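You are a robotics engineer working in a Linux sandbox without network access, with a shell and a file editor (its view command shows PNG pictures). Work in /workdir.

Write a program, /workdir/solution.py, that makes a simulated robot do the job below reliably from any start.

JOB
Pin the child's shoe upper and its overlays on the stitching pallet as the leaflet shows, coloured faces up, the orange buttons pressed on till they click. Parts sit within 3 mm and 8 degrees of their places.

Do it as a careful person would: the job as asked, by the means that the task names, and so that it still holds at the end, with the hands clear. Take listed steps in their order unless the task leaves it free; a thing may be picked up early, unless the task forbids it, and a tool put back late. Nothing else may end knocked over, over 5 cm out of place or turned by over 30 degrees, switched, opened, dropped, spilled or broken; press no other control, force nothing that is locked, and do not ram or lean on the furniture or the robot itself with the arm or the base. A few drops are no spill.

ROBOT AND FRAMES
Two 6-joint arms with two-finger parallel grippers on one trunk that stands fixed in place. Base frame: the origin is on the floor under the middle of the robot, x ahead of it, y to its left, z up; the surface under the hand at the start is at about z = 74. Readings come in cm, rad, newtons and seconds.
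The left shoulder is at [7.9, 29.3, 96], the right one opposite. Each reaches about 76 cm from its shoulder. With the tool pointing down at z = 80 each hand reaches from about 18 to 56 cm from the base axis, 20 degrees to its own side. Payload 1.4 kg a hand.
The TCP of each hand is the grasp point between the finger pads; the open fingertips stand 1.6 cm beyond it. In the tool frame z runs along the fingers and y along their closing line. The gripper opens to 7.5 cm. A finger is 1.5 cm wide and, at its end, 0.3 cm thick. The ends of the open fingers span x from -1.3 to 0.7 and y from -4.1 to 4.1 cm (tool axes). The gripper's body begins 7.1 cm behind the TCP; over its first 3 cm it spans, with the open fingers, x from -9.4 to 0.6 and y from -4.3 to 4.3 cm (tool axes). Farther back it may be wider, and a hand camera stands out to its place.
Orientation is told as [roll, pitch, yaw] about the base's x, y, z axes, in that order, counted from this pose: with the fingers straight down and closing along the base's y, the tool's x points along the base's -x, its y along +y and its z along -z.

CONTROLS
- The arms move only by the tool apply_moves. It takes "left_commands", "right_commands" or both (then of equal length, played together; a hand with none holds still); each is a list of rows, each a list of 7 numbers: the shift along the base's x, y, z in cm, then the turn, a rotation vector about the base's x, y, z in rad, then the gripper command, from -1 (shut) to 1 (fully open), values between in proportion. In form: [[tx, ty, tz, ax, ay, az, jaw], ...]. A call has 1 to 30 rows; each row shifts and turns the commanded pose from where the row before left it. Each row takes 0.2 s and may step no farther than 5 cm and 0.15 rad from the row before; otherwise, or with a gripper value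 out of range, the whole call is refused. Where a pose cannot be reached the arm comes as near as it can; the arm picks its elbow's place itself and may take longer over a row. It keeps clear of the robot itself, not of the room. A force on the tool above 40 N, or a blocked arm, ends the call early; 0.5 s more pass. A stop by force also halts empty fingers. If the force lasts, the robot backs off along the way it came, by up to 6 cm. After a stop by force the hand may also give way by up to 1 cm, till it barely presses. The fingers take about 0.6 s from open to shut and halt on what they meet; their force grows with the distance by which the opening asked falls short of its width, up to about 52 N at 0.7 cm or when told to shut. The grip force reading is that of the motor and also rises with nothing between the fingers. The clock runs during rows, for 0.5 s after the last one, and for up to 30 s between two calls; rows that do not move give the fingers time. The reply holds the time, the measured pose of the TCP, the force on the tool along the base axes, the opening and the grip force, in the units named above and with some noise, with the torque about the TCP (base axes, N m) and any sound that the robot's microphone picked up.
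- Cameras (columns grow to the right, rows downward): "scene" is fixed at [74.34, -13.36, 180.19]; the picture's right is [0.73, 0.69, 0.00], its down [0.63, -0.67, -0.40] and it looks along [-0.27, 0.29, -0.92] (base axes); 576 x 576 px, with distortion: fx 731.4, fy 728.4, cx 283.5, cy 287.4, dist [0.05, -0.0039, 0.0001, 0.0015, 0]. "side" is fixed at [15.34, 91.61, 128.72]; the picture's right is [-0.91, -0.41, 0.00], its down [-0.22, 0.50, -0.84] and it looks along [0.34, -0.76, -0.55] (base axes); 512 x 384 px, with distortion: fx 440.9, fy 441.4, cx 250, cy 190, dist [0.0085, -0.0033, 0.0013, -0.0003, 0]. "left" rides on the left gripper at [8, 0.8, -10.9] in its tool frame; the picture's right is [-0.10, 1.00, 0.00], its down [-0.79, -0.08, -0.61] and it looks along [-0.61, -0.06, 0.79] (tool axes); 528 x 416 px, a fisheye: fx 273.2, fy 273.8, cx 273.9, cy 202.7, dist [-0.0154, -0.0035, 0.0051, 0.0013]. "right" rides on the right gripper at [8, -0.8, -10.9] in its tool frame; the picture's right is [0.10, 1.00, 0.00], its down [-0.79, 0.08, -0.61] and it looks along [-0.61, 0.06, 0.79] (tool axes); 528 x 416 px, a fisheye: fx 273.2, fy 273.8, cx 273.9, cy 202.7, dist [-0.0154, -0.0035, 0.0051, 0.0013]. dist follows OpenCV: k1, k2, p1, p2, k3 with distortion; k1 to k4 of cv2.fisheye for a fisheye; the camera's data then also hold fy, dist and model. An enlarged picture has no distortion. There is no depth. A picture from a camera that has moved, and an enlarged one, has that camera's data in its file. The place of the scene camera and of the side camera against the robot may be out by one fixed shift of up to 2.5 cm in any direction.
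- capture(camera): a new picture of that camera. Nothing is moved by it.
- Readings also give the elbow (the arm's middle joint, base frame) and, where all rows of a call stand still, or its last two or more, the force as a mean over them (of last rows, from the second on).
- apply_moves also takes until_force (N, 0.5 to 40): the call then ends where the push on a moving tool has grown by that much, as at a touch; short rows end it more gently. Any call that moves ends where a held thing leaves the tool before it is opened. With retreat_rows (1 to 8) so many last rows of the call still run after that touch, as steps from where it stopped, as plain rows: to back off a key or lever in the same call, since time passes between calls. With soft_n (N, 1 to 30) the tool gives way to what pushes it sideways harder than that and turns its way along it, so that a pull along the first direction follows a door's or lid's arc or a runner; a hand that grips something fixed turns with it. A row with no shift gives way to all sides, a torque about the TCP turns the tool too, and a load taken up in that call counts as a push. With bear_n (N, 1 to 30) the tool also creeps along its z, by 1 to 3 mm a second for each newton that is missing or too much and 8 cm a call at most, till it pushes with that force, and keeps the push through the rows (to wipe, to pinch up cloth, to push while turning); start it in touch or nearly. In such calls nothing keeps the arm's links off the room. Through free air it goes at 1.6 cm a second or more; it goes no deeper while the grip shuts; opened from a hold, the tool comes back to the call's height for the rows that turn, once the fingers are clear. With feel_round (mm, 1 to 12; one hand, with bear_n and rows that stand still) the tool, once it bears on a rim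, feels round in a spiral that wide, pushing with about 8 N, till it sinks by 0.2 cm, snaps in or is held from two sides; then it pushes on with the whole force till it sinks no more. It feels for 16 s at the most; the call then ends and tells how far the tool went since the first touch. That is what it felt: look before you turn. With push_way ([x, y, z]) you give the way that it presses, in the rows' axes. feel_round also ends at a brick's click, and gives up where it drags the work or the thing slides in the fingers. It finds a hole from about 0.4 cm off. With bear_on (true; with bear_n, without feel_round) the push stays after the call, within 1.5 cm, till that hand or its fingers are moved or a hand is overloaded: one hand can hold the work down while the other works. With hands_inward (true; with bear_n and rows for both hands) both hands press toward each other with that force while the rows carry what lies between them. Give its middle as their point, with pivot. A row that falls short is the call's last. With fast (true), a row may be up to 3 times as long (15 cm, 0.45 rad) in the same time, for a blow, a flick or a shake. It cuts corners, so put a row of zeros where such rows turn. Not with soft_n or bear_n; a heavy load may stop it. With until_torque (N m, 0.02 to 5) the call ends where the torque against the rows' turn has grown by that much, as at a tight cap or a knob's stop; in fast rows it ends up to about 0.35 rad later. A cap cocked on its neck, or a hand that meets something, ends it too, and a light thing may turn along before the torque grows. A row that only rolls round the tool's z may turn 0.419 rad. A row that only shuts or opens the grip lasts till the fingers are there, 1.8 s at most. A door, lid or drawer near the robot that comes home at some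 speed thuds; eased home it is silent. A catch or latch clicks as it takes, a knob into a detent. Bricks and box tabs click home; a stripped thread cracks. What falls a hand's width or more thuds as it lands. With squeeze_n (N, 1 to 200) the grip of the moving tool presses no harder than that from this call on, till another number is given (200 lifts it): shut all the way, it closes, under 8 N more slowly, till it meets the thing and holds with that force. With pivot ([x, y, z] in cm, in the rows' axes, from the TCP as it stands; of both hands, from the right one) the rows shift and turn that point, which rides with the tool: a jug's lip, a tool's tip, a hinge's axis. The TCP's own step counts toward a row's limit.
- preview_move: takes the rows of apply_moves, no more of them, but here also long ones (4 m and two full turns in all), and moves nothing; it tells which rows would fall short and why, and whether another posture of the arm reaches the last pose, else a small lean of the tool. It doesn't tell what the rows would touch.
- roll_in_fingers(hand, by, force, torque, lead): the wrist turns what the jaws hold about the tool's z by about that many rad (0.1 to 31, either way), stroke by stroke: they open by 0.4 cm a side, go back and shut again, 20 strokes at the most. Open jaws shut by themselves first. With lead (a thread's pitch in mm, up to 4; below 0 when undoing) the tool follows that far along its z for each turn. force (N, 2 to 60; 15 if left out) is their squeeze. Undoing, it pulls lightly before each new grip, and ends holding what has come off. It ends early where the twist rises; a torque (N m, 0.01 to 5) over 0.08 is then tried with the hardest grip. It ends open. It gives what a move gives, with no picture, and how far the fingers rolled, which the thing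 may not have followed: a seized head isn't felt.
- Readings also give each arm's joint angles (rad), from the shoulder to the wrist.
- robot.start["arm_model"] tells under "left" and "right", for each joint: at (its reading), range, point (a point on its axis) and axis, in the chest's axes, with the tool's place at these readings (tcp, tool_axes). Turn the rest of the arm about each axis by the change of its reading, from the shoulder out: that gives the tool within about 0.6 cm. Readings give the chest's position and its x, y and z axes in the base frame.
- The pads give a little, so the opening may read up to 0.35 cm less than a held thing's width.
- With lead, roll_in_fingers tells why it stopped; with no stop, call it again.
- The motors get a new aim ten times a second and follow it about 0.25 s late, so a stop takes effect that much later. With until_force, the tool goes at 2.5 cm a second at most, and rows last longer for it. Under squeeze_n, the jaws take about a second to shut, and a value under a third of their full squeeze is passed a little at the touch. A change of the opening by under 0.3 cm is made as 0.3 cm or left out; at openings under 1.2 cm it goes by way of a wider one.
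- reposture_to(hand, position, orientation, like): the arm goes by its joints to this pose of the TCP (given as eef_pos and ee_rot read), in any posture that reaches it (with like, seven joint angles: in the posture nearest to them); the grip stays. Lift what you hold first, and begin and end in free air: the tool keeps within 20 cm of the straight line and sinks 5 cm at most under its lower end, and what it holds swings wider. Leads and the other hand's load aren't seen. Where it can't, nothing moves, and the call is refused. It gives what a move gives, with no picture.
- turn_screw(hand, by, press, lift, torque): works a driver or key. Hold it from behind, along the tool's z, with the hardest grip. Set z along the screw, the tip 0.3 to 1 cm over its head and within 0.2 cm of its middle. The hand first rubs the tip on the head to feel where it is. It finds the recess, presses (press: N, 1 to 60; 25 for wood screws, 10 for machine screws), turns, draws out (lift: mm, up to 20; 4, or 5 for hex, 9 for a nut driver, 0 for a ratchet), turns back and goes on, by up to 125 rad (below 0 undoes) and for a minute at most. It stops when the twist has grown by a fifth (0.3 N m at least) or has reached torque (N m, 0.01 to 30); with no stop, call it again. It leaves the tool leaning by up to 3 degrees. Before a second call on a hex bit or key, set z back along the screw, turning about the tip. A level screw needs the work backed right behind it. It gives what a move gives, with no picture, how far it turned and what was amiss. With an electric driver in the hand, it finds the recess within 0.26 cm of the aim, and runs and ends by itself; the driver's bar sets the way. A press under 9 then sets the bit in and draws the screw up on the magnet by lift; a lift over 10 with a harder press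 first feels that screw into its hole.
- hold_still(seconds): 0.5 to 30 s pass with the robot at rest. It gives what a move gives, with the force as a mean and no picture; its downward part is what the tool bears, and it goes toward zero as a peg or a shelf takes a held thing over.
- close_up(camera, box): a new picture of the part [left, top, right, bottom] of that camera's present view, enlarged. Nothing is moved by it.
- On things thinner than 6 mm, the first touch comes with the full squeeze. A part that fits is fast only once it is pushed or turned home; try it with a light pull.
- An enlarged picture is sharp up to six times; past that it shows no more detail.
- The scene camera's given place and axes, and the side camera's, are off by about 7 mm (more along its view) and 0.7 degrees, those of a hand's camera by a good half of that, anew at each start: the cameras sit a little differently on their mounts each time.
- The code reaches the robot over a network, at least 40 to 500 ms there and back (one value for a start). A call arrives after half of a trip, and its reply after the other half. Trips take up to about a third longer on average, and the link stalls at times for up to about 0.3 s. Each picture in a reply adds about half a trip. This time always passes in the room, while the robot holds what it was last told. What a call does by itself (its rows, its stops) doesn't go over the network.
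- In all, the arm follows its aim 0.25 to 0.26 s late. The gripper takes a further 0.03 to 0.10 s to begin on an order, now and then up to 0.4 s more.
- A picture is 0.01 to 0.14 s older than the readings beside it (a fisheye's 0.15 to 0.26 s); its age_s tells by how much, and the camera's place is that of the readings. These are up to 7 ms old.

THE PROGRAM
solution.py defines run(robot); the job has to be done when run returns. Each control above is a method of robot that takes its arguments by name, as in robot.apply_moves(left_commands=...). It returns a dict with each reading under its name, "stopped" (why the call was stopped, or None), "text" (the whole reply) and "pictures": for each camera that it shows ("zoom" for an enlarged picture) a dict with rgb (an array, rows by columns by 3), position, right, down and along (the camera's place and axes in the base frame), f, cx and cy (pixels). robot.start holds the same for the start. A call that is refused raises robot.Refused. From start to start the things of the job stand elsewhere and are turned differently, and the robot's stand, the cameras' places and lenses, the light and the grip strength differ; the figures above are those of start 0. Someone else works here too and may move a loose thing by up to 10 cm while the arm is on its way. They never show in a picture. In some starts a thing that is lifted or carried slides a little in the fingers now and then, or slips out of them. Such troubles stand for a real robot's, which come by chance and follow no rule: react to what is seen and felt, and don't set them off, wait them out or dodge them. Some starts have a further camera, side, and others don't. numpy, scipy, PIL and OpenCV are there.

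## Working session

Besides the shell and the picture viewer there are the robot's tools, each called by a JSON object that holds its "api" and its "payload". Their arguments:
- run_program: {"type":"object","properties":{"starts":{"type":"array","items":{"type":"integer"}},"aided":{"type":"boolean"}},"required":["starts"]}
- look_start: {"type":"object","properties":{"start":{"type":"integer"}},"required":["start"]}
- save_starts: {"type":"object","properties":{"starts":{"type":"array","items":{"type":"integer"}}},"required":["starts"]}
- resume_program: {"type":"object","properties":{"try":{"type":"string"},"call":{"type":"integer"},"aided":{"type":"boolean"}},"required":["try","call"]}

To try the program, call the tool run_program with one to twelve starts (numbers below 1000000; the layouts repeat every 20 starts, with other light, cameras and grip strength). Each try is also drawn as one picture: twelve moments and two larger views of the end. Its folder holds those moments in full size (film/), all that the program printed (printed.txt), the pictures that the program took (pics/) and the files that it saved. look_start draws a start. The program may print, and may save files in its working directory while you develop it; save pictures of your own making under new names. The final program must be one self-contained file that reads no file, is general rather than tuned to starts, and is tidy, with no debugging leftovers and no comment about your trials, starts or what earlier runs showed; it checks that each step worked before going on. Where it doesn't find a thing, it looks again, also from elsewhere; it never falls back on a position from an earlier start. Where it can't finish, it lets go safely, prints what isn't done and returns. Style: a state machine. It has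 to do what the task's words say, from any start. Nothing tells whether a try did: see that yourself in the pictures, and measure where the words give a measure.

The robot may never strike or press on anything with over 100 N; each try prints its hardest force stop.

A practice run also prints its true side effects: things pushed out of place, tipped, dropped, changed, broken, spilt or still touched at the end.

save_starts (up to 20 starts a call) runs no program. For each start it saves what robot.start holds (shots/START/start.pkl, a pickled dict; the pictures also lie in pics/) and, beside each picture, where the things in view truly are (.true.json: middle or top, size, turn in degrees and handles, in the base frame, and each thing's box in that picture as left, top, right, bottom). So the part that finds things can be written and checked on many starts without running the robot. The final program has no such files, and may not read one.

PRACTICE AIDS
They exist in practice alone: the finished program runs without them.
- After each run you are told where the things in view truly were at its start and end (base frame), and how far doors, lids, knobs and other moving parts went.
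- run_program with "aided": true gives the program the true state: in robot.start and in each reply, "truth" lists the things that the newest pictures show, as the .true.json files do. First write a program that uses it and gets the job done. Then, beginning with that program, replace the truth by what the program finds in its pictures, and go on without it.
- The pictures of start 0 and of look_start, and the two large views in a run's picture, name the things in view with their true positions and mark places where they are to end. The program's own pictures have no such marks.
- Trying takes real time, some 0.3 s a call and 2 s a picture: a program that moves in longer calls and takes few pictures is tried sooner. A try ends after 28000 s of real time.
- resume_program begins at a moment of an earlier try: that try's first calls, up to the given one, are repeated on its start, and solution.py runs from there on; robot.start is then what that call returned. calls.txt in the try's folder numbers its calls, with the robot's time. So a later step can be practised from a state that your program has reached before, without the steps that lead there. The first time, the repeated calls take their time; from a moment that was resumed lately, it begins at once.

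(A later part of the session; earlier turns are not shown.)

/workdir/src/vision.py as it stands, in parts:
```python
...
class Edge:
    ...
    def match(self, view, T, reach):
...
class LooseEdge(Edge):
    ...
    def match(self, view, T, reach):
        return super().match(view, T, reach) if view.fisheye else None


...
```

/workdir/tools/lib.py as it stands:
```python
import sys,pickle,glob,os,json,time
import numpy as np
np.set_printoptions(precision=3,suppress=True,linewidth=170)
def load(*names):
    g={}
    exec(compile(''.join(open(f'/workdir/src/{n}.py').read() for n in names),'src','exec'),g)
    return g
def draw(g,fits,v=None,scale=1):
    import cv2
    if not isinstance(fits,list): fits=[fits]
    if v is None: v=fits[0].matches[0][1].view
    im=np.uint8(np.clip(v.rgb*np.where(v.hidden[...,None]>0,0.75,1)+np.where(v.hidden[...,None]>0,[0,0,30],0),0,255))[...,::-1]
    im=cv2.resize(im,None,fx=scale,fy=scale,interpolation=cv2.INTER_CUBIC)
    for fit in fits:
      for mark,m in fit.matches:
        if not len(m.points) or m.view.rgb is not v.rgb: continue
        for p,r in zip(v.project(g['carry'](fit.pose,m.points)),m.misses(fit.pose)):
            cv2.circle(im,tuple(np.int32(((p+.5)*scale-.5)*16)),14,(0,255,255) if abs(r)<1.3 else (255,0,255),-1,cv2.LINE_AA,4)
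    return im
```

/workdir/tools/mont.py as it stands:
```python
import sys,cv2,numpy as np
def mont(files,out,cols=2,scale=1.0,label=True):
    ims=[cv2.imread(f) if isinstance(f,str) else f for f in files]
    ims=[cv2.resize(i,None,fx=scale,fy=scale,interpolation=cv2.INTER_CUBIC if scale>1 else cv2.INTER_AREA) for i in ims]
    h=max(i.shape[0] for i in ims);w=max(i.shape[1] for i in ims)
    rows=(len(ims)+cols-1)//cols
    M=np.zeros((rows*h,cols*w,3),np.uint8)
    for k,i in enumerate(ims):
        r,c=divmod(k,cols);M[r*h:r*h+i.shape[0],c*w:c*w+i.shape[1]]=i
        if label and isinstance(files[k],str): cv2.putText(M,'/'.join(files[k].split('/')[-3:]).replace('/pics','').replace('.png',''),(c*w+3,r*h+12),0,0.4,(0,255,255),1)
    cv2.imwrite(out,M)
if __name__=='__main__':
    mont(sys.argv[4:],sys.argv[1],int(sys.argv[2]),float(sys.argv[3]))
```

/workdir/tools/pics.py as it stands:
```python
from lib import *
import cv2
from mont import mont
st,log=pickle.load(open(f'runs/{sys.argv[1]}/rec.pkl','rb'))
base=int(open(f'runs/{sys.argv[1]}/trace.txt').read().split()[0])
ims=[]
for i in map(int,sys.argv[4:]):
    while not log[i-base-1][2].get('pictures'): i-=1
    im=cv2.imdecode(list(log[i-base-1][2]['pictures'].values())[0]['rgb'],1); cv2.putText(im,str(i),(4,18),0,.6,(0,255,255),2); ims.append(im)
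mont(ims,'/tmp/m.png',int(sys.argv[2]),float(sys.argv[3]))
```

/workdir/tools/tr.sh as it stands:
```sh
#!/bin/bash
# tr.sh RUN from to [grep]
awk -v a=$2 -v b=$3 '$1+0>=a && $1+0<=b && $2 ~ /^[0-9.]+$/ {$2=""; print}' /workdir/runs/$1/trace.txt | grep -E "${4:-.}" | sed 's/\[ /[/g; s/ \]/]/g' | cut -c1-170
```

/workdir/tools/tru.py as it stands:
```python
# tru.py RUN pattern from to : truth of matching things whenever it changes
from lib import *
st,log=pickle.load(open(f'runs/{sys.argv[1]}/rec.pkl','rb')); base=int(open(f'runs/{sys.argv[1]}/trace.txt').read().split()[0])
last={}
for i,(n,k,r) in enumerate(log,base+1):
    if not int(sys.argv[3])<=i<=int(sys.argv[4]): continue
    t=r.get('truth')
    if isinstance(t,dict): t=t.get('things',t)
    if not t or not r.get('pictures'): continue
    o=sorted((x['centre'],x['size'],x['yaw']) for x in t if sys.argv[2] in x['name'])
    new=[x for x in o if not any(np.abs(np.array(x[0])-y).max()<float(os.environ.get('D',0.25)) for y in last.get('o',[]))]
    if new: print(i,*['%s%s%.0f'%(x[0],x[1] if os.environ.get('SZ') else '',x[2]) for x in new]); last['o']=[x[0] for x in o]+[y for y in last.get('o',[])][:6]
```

```bash
cd /workdir; tools/tr.sh 013_start137 660 838 "off|grip|gap|overhang|laid|STOP|lay|set_d|pallet|move " | cut -c1-120; D=0.15 python3 tools/tru.py 013_start137 pallet 640 860;  D=0.15 python3 tools/tru.py 013_start117 pallet 600 760; tools/tr.sh 013_start117 610 751 "off|grip|gap|overhang|laid|STOP" | cut -c1-120; python3 tools/pics.py 013_start137 4 0.75 675 676 684 685 818 819 826 827
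```

```text
660  move button right lean 50 width 2.0 cost 51.5 [70.32 -2.76] -> [39. 8.5] False
671  off [0.06 0.03 1.89] [0. 0. 0.]
676  at grip [-0.02 0.15 -0.07] [-1.6, -0.7, 0.5]
677  gap 1.9 width 2.0
688  scene pallet [55.4 5.99 75.65] 0.83
689  move button right lean 50 width 2.0 cost 51.9 [70.17 -2.49] -> [39. 8.5] False
700  off [0.17 0.2 2.16] [-0.01 -0. -0.01]
704  off [0.03 -0.16 1.69] [0. 0. -0.03]
710  at grip [0.02 -0.02 -0.1] [-0.1, -1.0, 1.1]
711  gap 1.9 width 2.0
725  scene pallet [55.33 5.99 75.44] 0.91
726  move button right lean 52 width 2.0 cost 51.9 [70.11 -2.35] -> [39. 10.5] False
737  off [-0.32 0.19 1.76] [-0. -0. 0.01]
742  off [0.28 -0.12 1.96] [0. 0. -0.01]
746  off [-0.03 -0.2 1.91] [-0. -0. -0.01]
751  at grip [-0.04 -0.13 -0.08] [-1.0, -1.1, 2.2]
752  gap 1.9 width 2.0
763  scene pallet [54.99 5.98 74.73] 0.87
764  move button right lean 52 width 2.0 cost 52.9 [70.1 -2.11] -> [38.5 9.] False
774  off [-0.07 0.07 1.54] [0. -0. 0.01]
779  at grip [-0.06 0.13 -0.12] [-0.7, -0.3, 1.5]
780  gap 1.92 width 2.0
791  scene pallet [54.98 5.98 74.8] 0.84
792  move button right lean 52 width 2.0 cost 53.5 [70.14 -1.86] -> [38.5 8.5] False
802  off [-0.27 0.14 1.7] [-0.01 -0.01 0.01]
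806  off [0.15 0.02 1.67] [0.01 0.01 -0.03]
810  at grip [0.19 0.05 -0.12] [0.7, 1.1, 1.6]
811  gap 1.9 width 2.0
813  overhang 0.56
821  lay
826  pallet [65.35 11.9 74.96] [(39, 77), (0, 16), (0, 109)] doubt 0.304 False
828  set_down
829  STOPPED stopped in row 2 (right hand): the force on the tool passed its limit at 42 N (the readings are from after 
837  scene pallet [52.04 6.57 75.51] 0.86
838  move button right lean 28 width 2.0 cost 5.5 [37.01 14.61] -> [56.36 -1.3] True
658 [54.0, 7.0, 75.2]-90
825 [50.6, 7.6, 75.2]-92
608 [53.1, 8.5, 75.2]-92
737 [52.9, 8.6, 75.2]-92
620  off [-0.43 0.17 1.37] [0. 0. 0.01]
625  off [0.31 -0.03 2.52] [-0. 0. -0.03]
629  off [-0.06 -0.07 1.78] [-0. -0. -0.]
633  at grip [0.33 0.14 1.09] [-0.6, -0.5, 4.7]
634  gap 0.0 width 2.0
654  off [-0.52 -0.23 0.91] [0. 0. 0.01]
658  off [0.44 0.03 2.42] [-0.01 -0.01 -0.02]
662  off [0.28 0.16 2.39] [-0.01 -0.01 -0.02]
667  at grip [0.43 0.25 1.21] [-1.9, -2.2, 6.6]
668  gap 0.0 width 2.0
689  off [-0.41 -0.11 1.38] [-0.01 -0.01 -0.]
693  off [0.22 0.15 2.28] [-0. -0. -0.03]
699  at grip [0.97 0.42 1.54] [-1.7, -0.5, 7.8]
700  gap 0.0 width 2.0
721  off [0.12 0.19 2.29] [0. -0. 0.02]
726  at grip [0.21 0.29 -0.06] [-0.3, -1.0, 1.2]
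727  gap 1.93 width 2.0
729  overhang -0.33
742  laid [0.03 -0.03 -0.15] [0.7, 0.8, 1.6]
```

View /tmp/m.png

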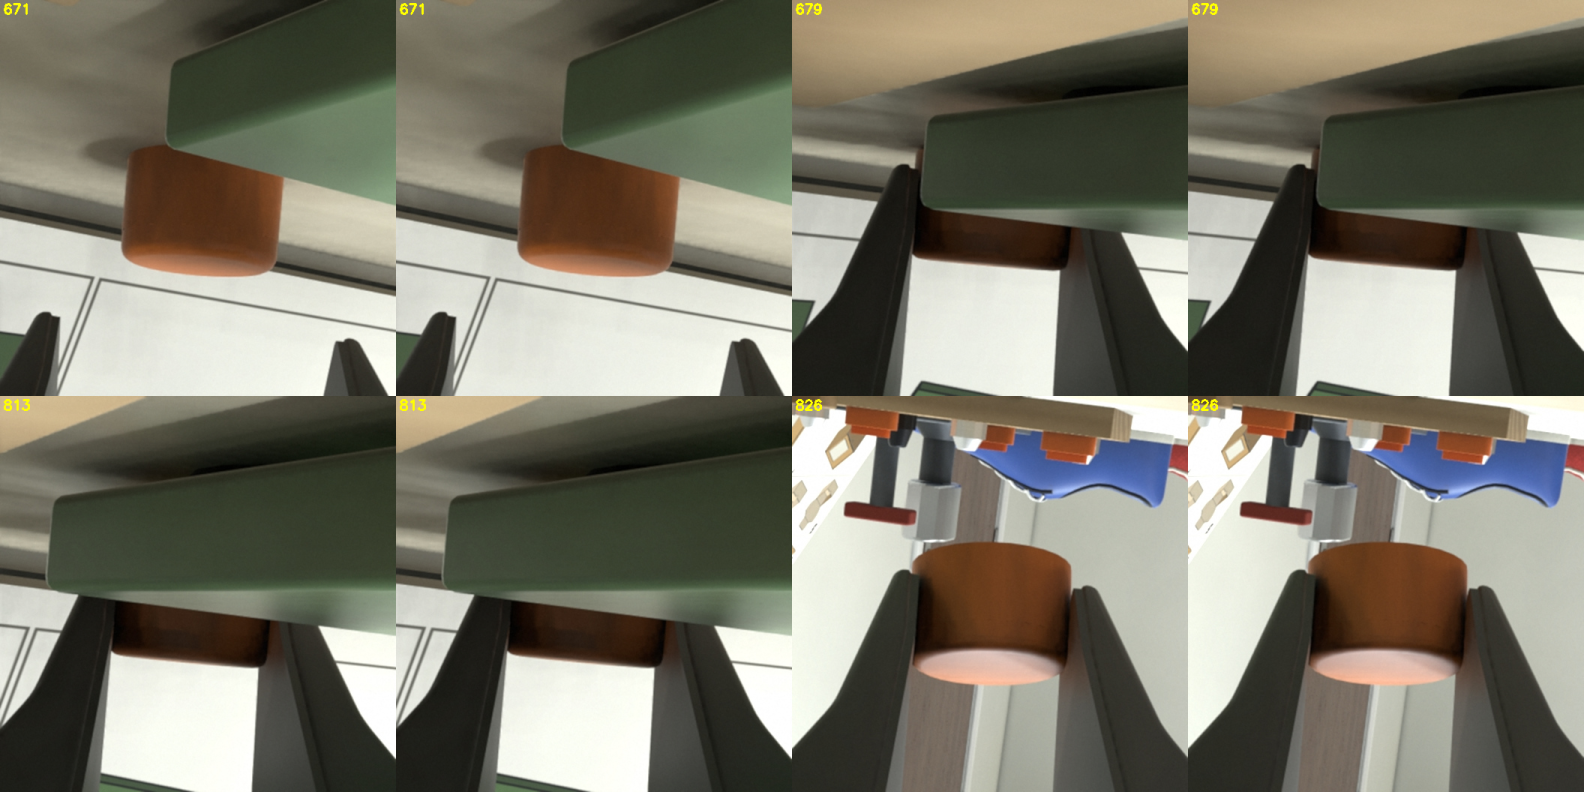

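```bash
cd /workdir; tools/tr.sh 013_start119 515 640 "part|spot|grip|gap|overhang|laid|STOP|move " | cut -c1-125; SZ=1 python3 tools/tru.py 013_start119 panel 500 640; SZ=1 python3 tools/tru.py 013_start114 panel 400 460; python3 tools/pics.py 013_start119 5 0.6 534 540 552 600 625; cp /tmp/m.png /tmp/m1.png; python3 tools/pics.py 013_start114 5 0.6 567 579 589 1495 1635
```

```text
519  part [38.17 2.95 76.64] tilt [1.5 -1.] moved [0. 0. -0.] [(154, 154), (17, 24)]
520  STOPPED stopped in row 8 (left hand): the held thing left the tool; the commanded pose is now the measured one
526  laid [0.04 0.01 3.17] [0.1, -1.2, 1.7]
535  spot side panel [46.14 3.07 74.23] -171 tilt 17 0.98
535  move side panel left lean 28 width 4.2 cost 13.8 [46.14 3.08] -> [60.19 10.2] True
540  spot side panel [45.95 3.22 74.96] -172 tilt 16 0.91
544  part [45.97 3.22 75.01] tilt [2.5 -15.8] moved [0.02 0.01 0.06] [(215, 219), (14, 24)]
548  at grip [-0.14 -0.1 0.41] [-2.1, 1.5, 4.3]
549  gap 0.54 width 4.2
559  spot side panel [46.06 2.99 73.32] -178 tilt 1 0.95
559  move side panel left lean 36 width 4.2 cost 14.1 [46.04 3.03] -> [60.17 10.33] True
563  spot side panel [45.15 3.12 74.98] -180 tilt 5 0.77
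567  part [45.86 2.87 74.36] tilt [1.2 -0.3] moved [0.71 -0.25 -0.63] [(206, 220), (15, 24)]
571  part [45.93 2.93 74.37] tilt [1.2 -0.2] moved [0.07 0.05 0.01] [(205, 220), (14, 24)]
575  at grip [-0.05 -0.2 0.97] [-10.5, 2.7, 14.8]
576  gap 0.0 width 4.2
586  spot side panel [46.77 1.2 73.33] -177 tilt 1 0.95
586  move side panel left lean 20 width 4.2 cost 7.7 [46.74 1.27] -> [60.1 10.37] True
590  spot side panel [46.48 1.28 74.54] -177 tilt 2 0.94
594  part [46.51 1.17 74.52] tilt [1.3 -0.8] moved [0.03 -0.11 -0.02] [(217, 220), (17, 24)]
598  at grip [0.5 -0.2 0.53] [-2.9, 1.8, 6.9]
599  gap 0.0 width 4.2
608  spot side panel [46.72 2.02 73.36] -173 tilt 1 0.98
608  move side panel left lean 28 width 4.2 cost 15.8 [46.69 2.08] -> [60.11 10.37] True
612  spot side panel [46.5 2.1 74.45] -174 tilt 1 0.96
617  part [46.53 2.01 74.44] tilt [1. -0.5] moved [0.03 -0.1 -0.01] [(220, 220), (15, 24)]
621  at grip [0.2 -0.04 0.18] [-3.8, 1.7, 6.0]
622  gap 4.13 width 4.2
624  part [46.56 1.99 74.35] tilt [1. -0.4] moved [-0.02 -0.06 -0.04] [(156, 156), (14, 24)]
624  overhang -0.09
628  part [46.01 2.65 76.52] tilt [1.6 -0.9] moved [-0.01 -0. 0.] [(154, 155), (16, 24)]
632  part [60.07 10.45 78.46] tilt [0.6 0.1] moved [-0.01 0. 0.] [(152, 155), (17, 24)]
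636  part [60.01 10.31 77.58] tilt [-0.1 -0.2] moved [0.01 -0. -0.01] [(154, 155), (15, 24)]
502 [37.4, 3.3, 74.1][4.2, 5.1, 0.2]-75 [58.8, 24.0, 75.5][4.2, 5.1, 0.2]98
518 [36.8, 3.7, 76.3][4.2, 5.1, 0.2]-76
533 [44.6, 3.9, 74.7][4.2, 5.1, 0.2]-82
557 [44.5, 3.7, 74.1][4.2, 5.1, 0.2]-88
584 [45.2, 1.9, 74.1][4.2, 5.1, 0.2]-87
606 [45.2, 2.7, 74.1][4.2, 5.1, 0.2]-83
627 [44.7, 3.4, 76.2][4.2, 5.1, 0.2]-83
631 [58.7, 11.2, 78.2][4.2, 5.1, 0.2]-98
635 [58.6, 11.0, 77.4][4.2, 5.1, 0.2]-99
401 [46.0, -15.8, 75.7][4.2, 5.1, 0.2]-91 [53.3, 18.1, 75.5][4.2, 5.1, 0.2]97
416 [45.6, -15.9, 77.8][4.2, 5.1, 0.2]-91
430 [52.6, -4.5, 74.6][4.2, 5.1, 0.2]-97
447 [52.6, -4.9, 74.6][4.2, 5.1, 0.2]-98
451 [52.0, -4.3, 76.6][4.2, 5.1, 0.2]-98
455 [53.3, 5.2, 78.7][4.2, 5.1, 0.2]-99
459 [53.0, 4.9, 77.1][4.2, 5.1, 0.2]-99
```

View /tmp/m1.png

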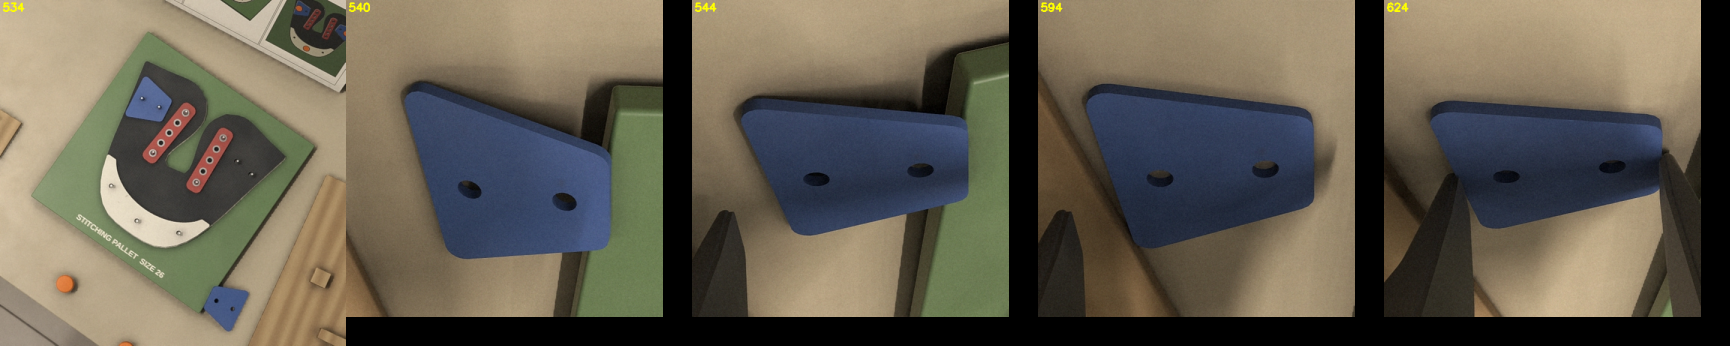

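View /tmp/m.png

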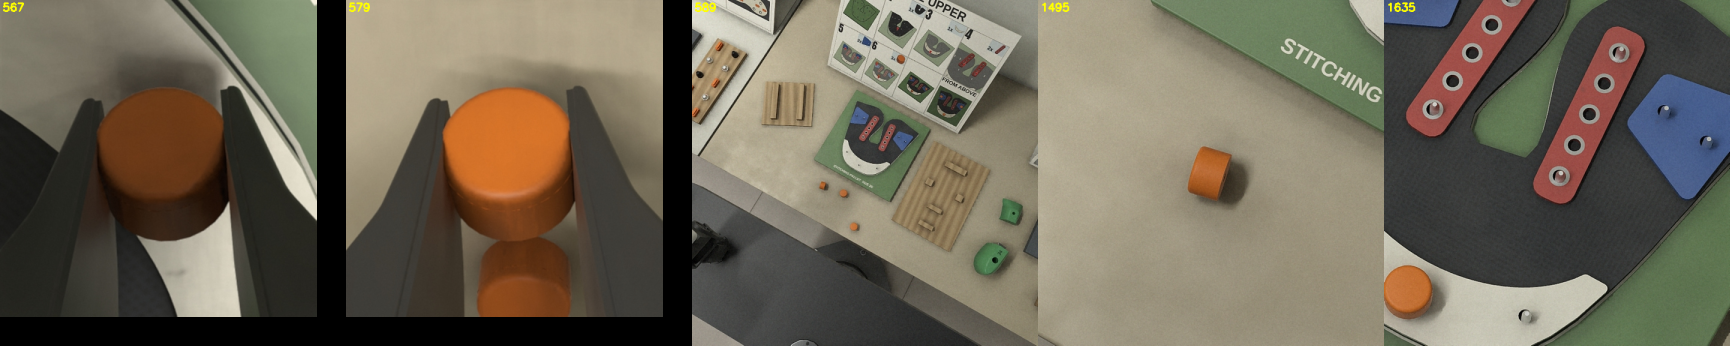

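```bash
cd /workdir; cat > /tmp/t.py <<'E'
import sys; sys.path.insert(0,'tools')
from lib import *
import re,collections
D=collections.defaultdict(list); bad=[]
for run in sorted(glob.glob('runs/01[23]*')):
    st,log=pickle.load(open(f'{run}/rec.pkl','rb')); off=None
    for l in open(f'{run}/trace.txt'):
        m=re.match(r'\s*(\d+)\s+([\d.]+) (.*)',l)
        if not m: continue
        c,t,x=m.groups(); x=x.strip(); c=int(c)
        if x.startswith('scene pallet') and off is None:
            off=np.array(x.split('[')[1].split(']')[0].split(),float)[:2]-[t for t in st['truth'] if 'pallet' in t['name']][0]['centre'][:2]
        if x.startswith('spot'):
            name=x.split()[1]; p=np.array(x.split('[')[1].split(']')[0].split(),float); sh=float(x.split()[-1]); tilt=float(x.split()[-2])
            cam=log[c-1][1].get('camera'); tr=[t['centre'] for t in log[c-1][2].get('truth',[]) if name in t['name']]
            true=any(np.linalg.norm(p[:2]-off-t[:2])<2.5 for t in tr)
            D[name,'scene' if cam=='scene' else 'hand',true].append(sh)
            if (not true and sh>0.6) or (true and sh<0.72): bad.append('%s:%d %s %s %s %s t%.0f %.2f'%(run[14:],c,name,cam,true,p.round(0),tilt,sh))
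for k in sorted(D): print(k,len(D[k]),np.percentile(D[k],[0,5,50,95,100]).round(2))
print(*bad,sep='\n')
E
python3 /tmp/t.py
```

```text
('button', 'hand', False) 47 [0.15 0.24 0.44 0.71 0.76]
('button', 'hand', True) 73 [0.56 0.88 0.94 0.97 0.98]
('button', 'scene', False) 33 [0.44 0.47 0.55 0.77 0.77]
('button', 'scene', True) 140 [0.59 0.78 0.88 0.98 0.98]
('eyestay', 'hand', True) 47 [0.94 0.95 0.96 0.99 0.99]
('eyestay', 'scene', True) 71 [0.81 0.81 0.91 0.98 0.99]
('side', 'hand', True) 62 [0.77 0.82 0.88 0.97 0.98]
('side', 'scene', True) 87 [0.86 0.88 0.95 0.98 0.98]
('toe', 'hand', True) 27 [0.73 0.75 0.9  0.96 0.96]
('toe', 'scene', True) 27 [0.88 0.9  0.94 0.98 0.98]
('vamp', 'hand', True) 22 [0.82 0.86 0.93 0.97 0.97]
('vamp', 'scene', True) 37 [0.75 0.76 0.84 0.91 0.93]
110:461 button scene False [76. 26. 73.] t16 0.76
110:521 button scene False [76. 26. 72.] t17 0.77
110:546 button scene False [76. 26. 72.] t16 0.77
110:607 button scene False [76. 26. 73.] t16 0.77
114:593 button scene True [33. 18. 75.] t18 0.61
114:664 button scene True [33. 18. 76.] t20 0.59
114:665 button scene False [44. 59. 77.] t53 0.73
114:751 button scene False [74. 16. 79.] t24 0.76
114:1147 button scene True [33. 18. 75.] t12 0.59
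114:1148 button scene False [34. 60. 76.] t53 0.72
114:1495 button scene True [33. 19. 75.] t42 0.60
114:1496 button scene False [44. 60. 77.] t53 0.70
114:1500 button left False [43. 61. 77.] t55 0.65
114:1511 button scene False [57. 10. 74.] t20 0.62
114:1526 button scene False [57. 15. 73.] t20 0.63
114:1541 button scene False [34. 60. 76.] t53 0.72
114:1549 button left False [33. 62. 76.] t57 0.62
114:1563 button scene True [33. 18. 75.] t25 0.59
114:1574 button left False [49. 17. 78.] t56 0.65
114:1596 button scene False [51. 16. 72.] t32 0.62
114:1608 button scene True [33. 18. 75.] t38 0.59
114:1618 button left False [50. 17. 79.] t57 0.66
114:1622 button left False [50. 15. 75.] t26 0.76
114:1640 button left True [34. 19. 74.] t18 0.56
114:1657 button left False [50. 18. 80.] t58 0.71
114:1679 button left False [52. 18. 79.] t58 0.66
114:1708 button left False [50. 18. 79.] t56 0.69
114:1709 button left False [50. 18. 79.] t57 0.70
114:1720 button left False [51. 15. 74.] t20 0.64
114:1729 button left False [38. 66. 78.] t46 0.75
114:1741 button scene False [74. 16. 79.] t29 0.75
114:1756 button scene False [51. 10. 72.] t36 0.65
```

```bash
cd /workdir && ls && wc -l src/*.py && cat tools/build.sh
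```

```text
__pycache__
pics
runs
shots
solution.py
src
src_bak1
src_bak2
src_bak3
src_bak4
src_bak5
start0
tools
   66 src/dev.py
   37 src/exp_base.py
  210 src/hand.py
  508 src/job.py
  145 src/kin.py
  108 src/plan.py
  120 src/shapes.py
   33 src/shapes_old.py
  489 src/vision.py
  336 src/vision_old.py
 2052 total
#!/bin/bash
cd /workdir; cat src/kin.py src/vision.py src/shapes.py src/hand.py src/plan.py src/job.py src/dev.py "$@" > solution.py; python3 -m py_compile solution.py && python3 -c "exec(open('solution.py').read())"
```

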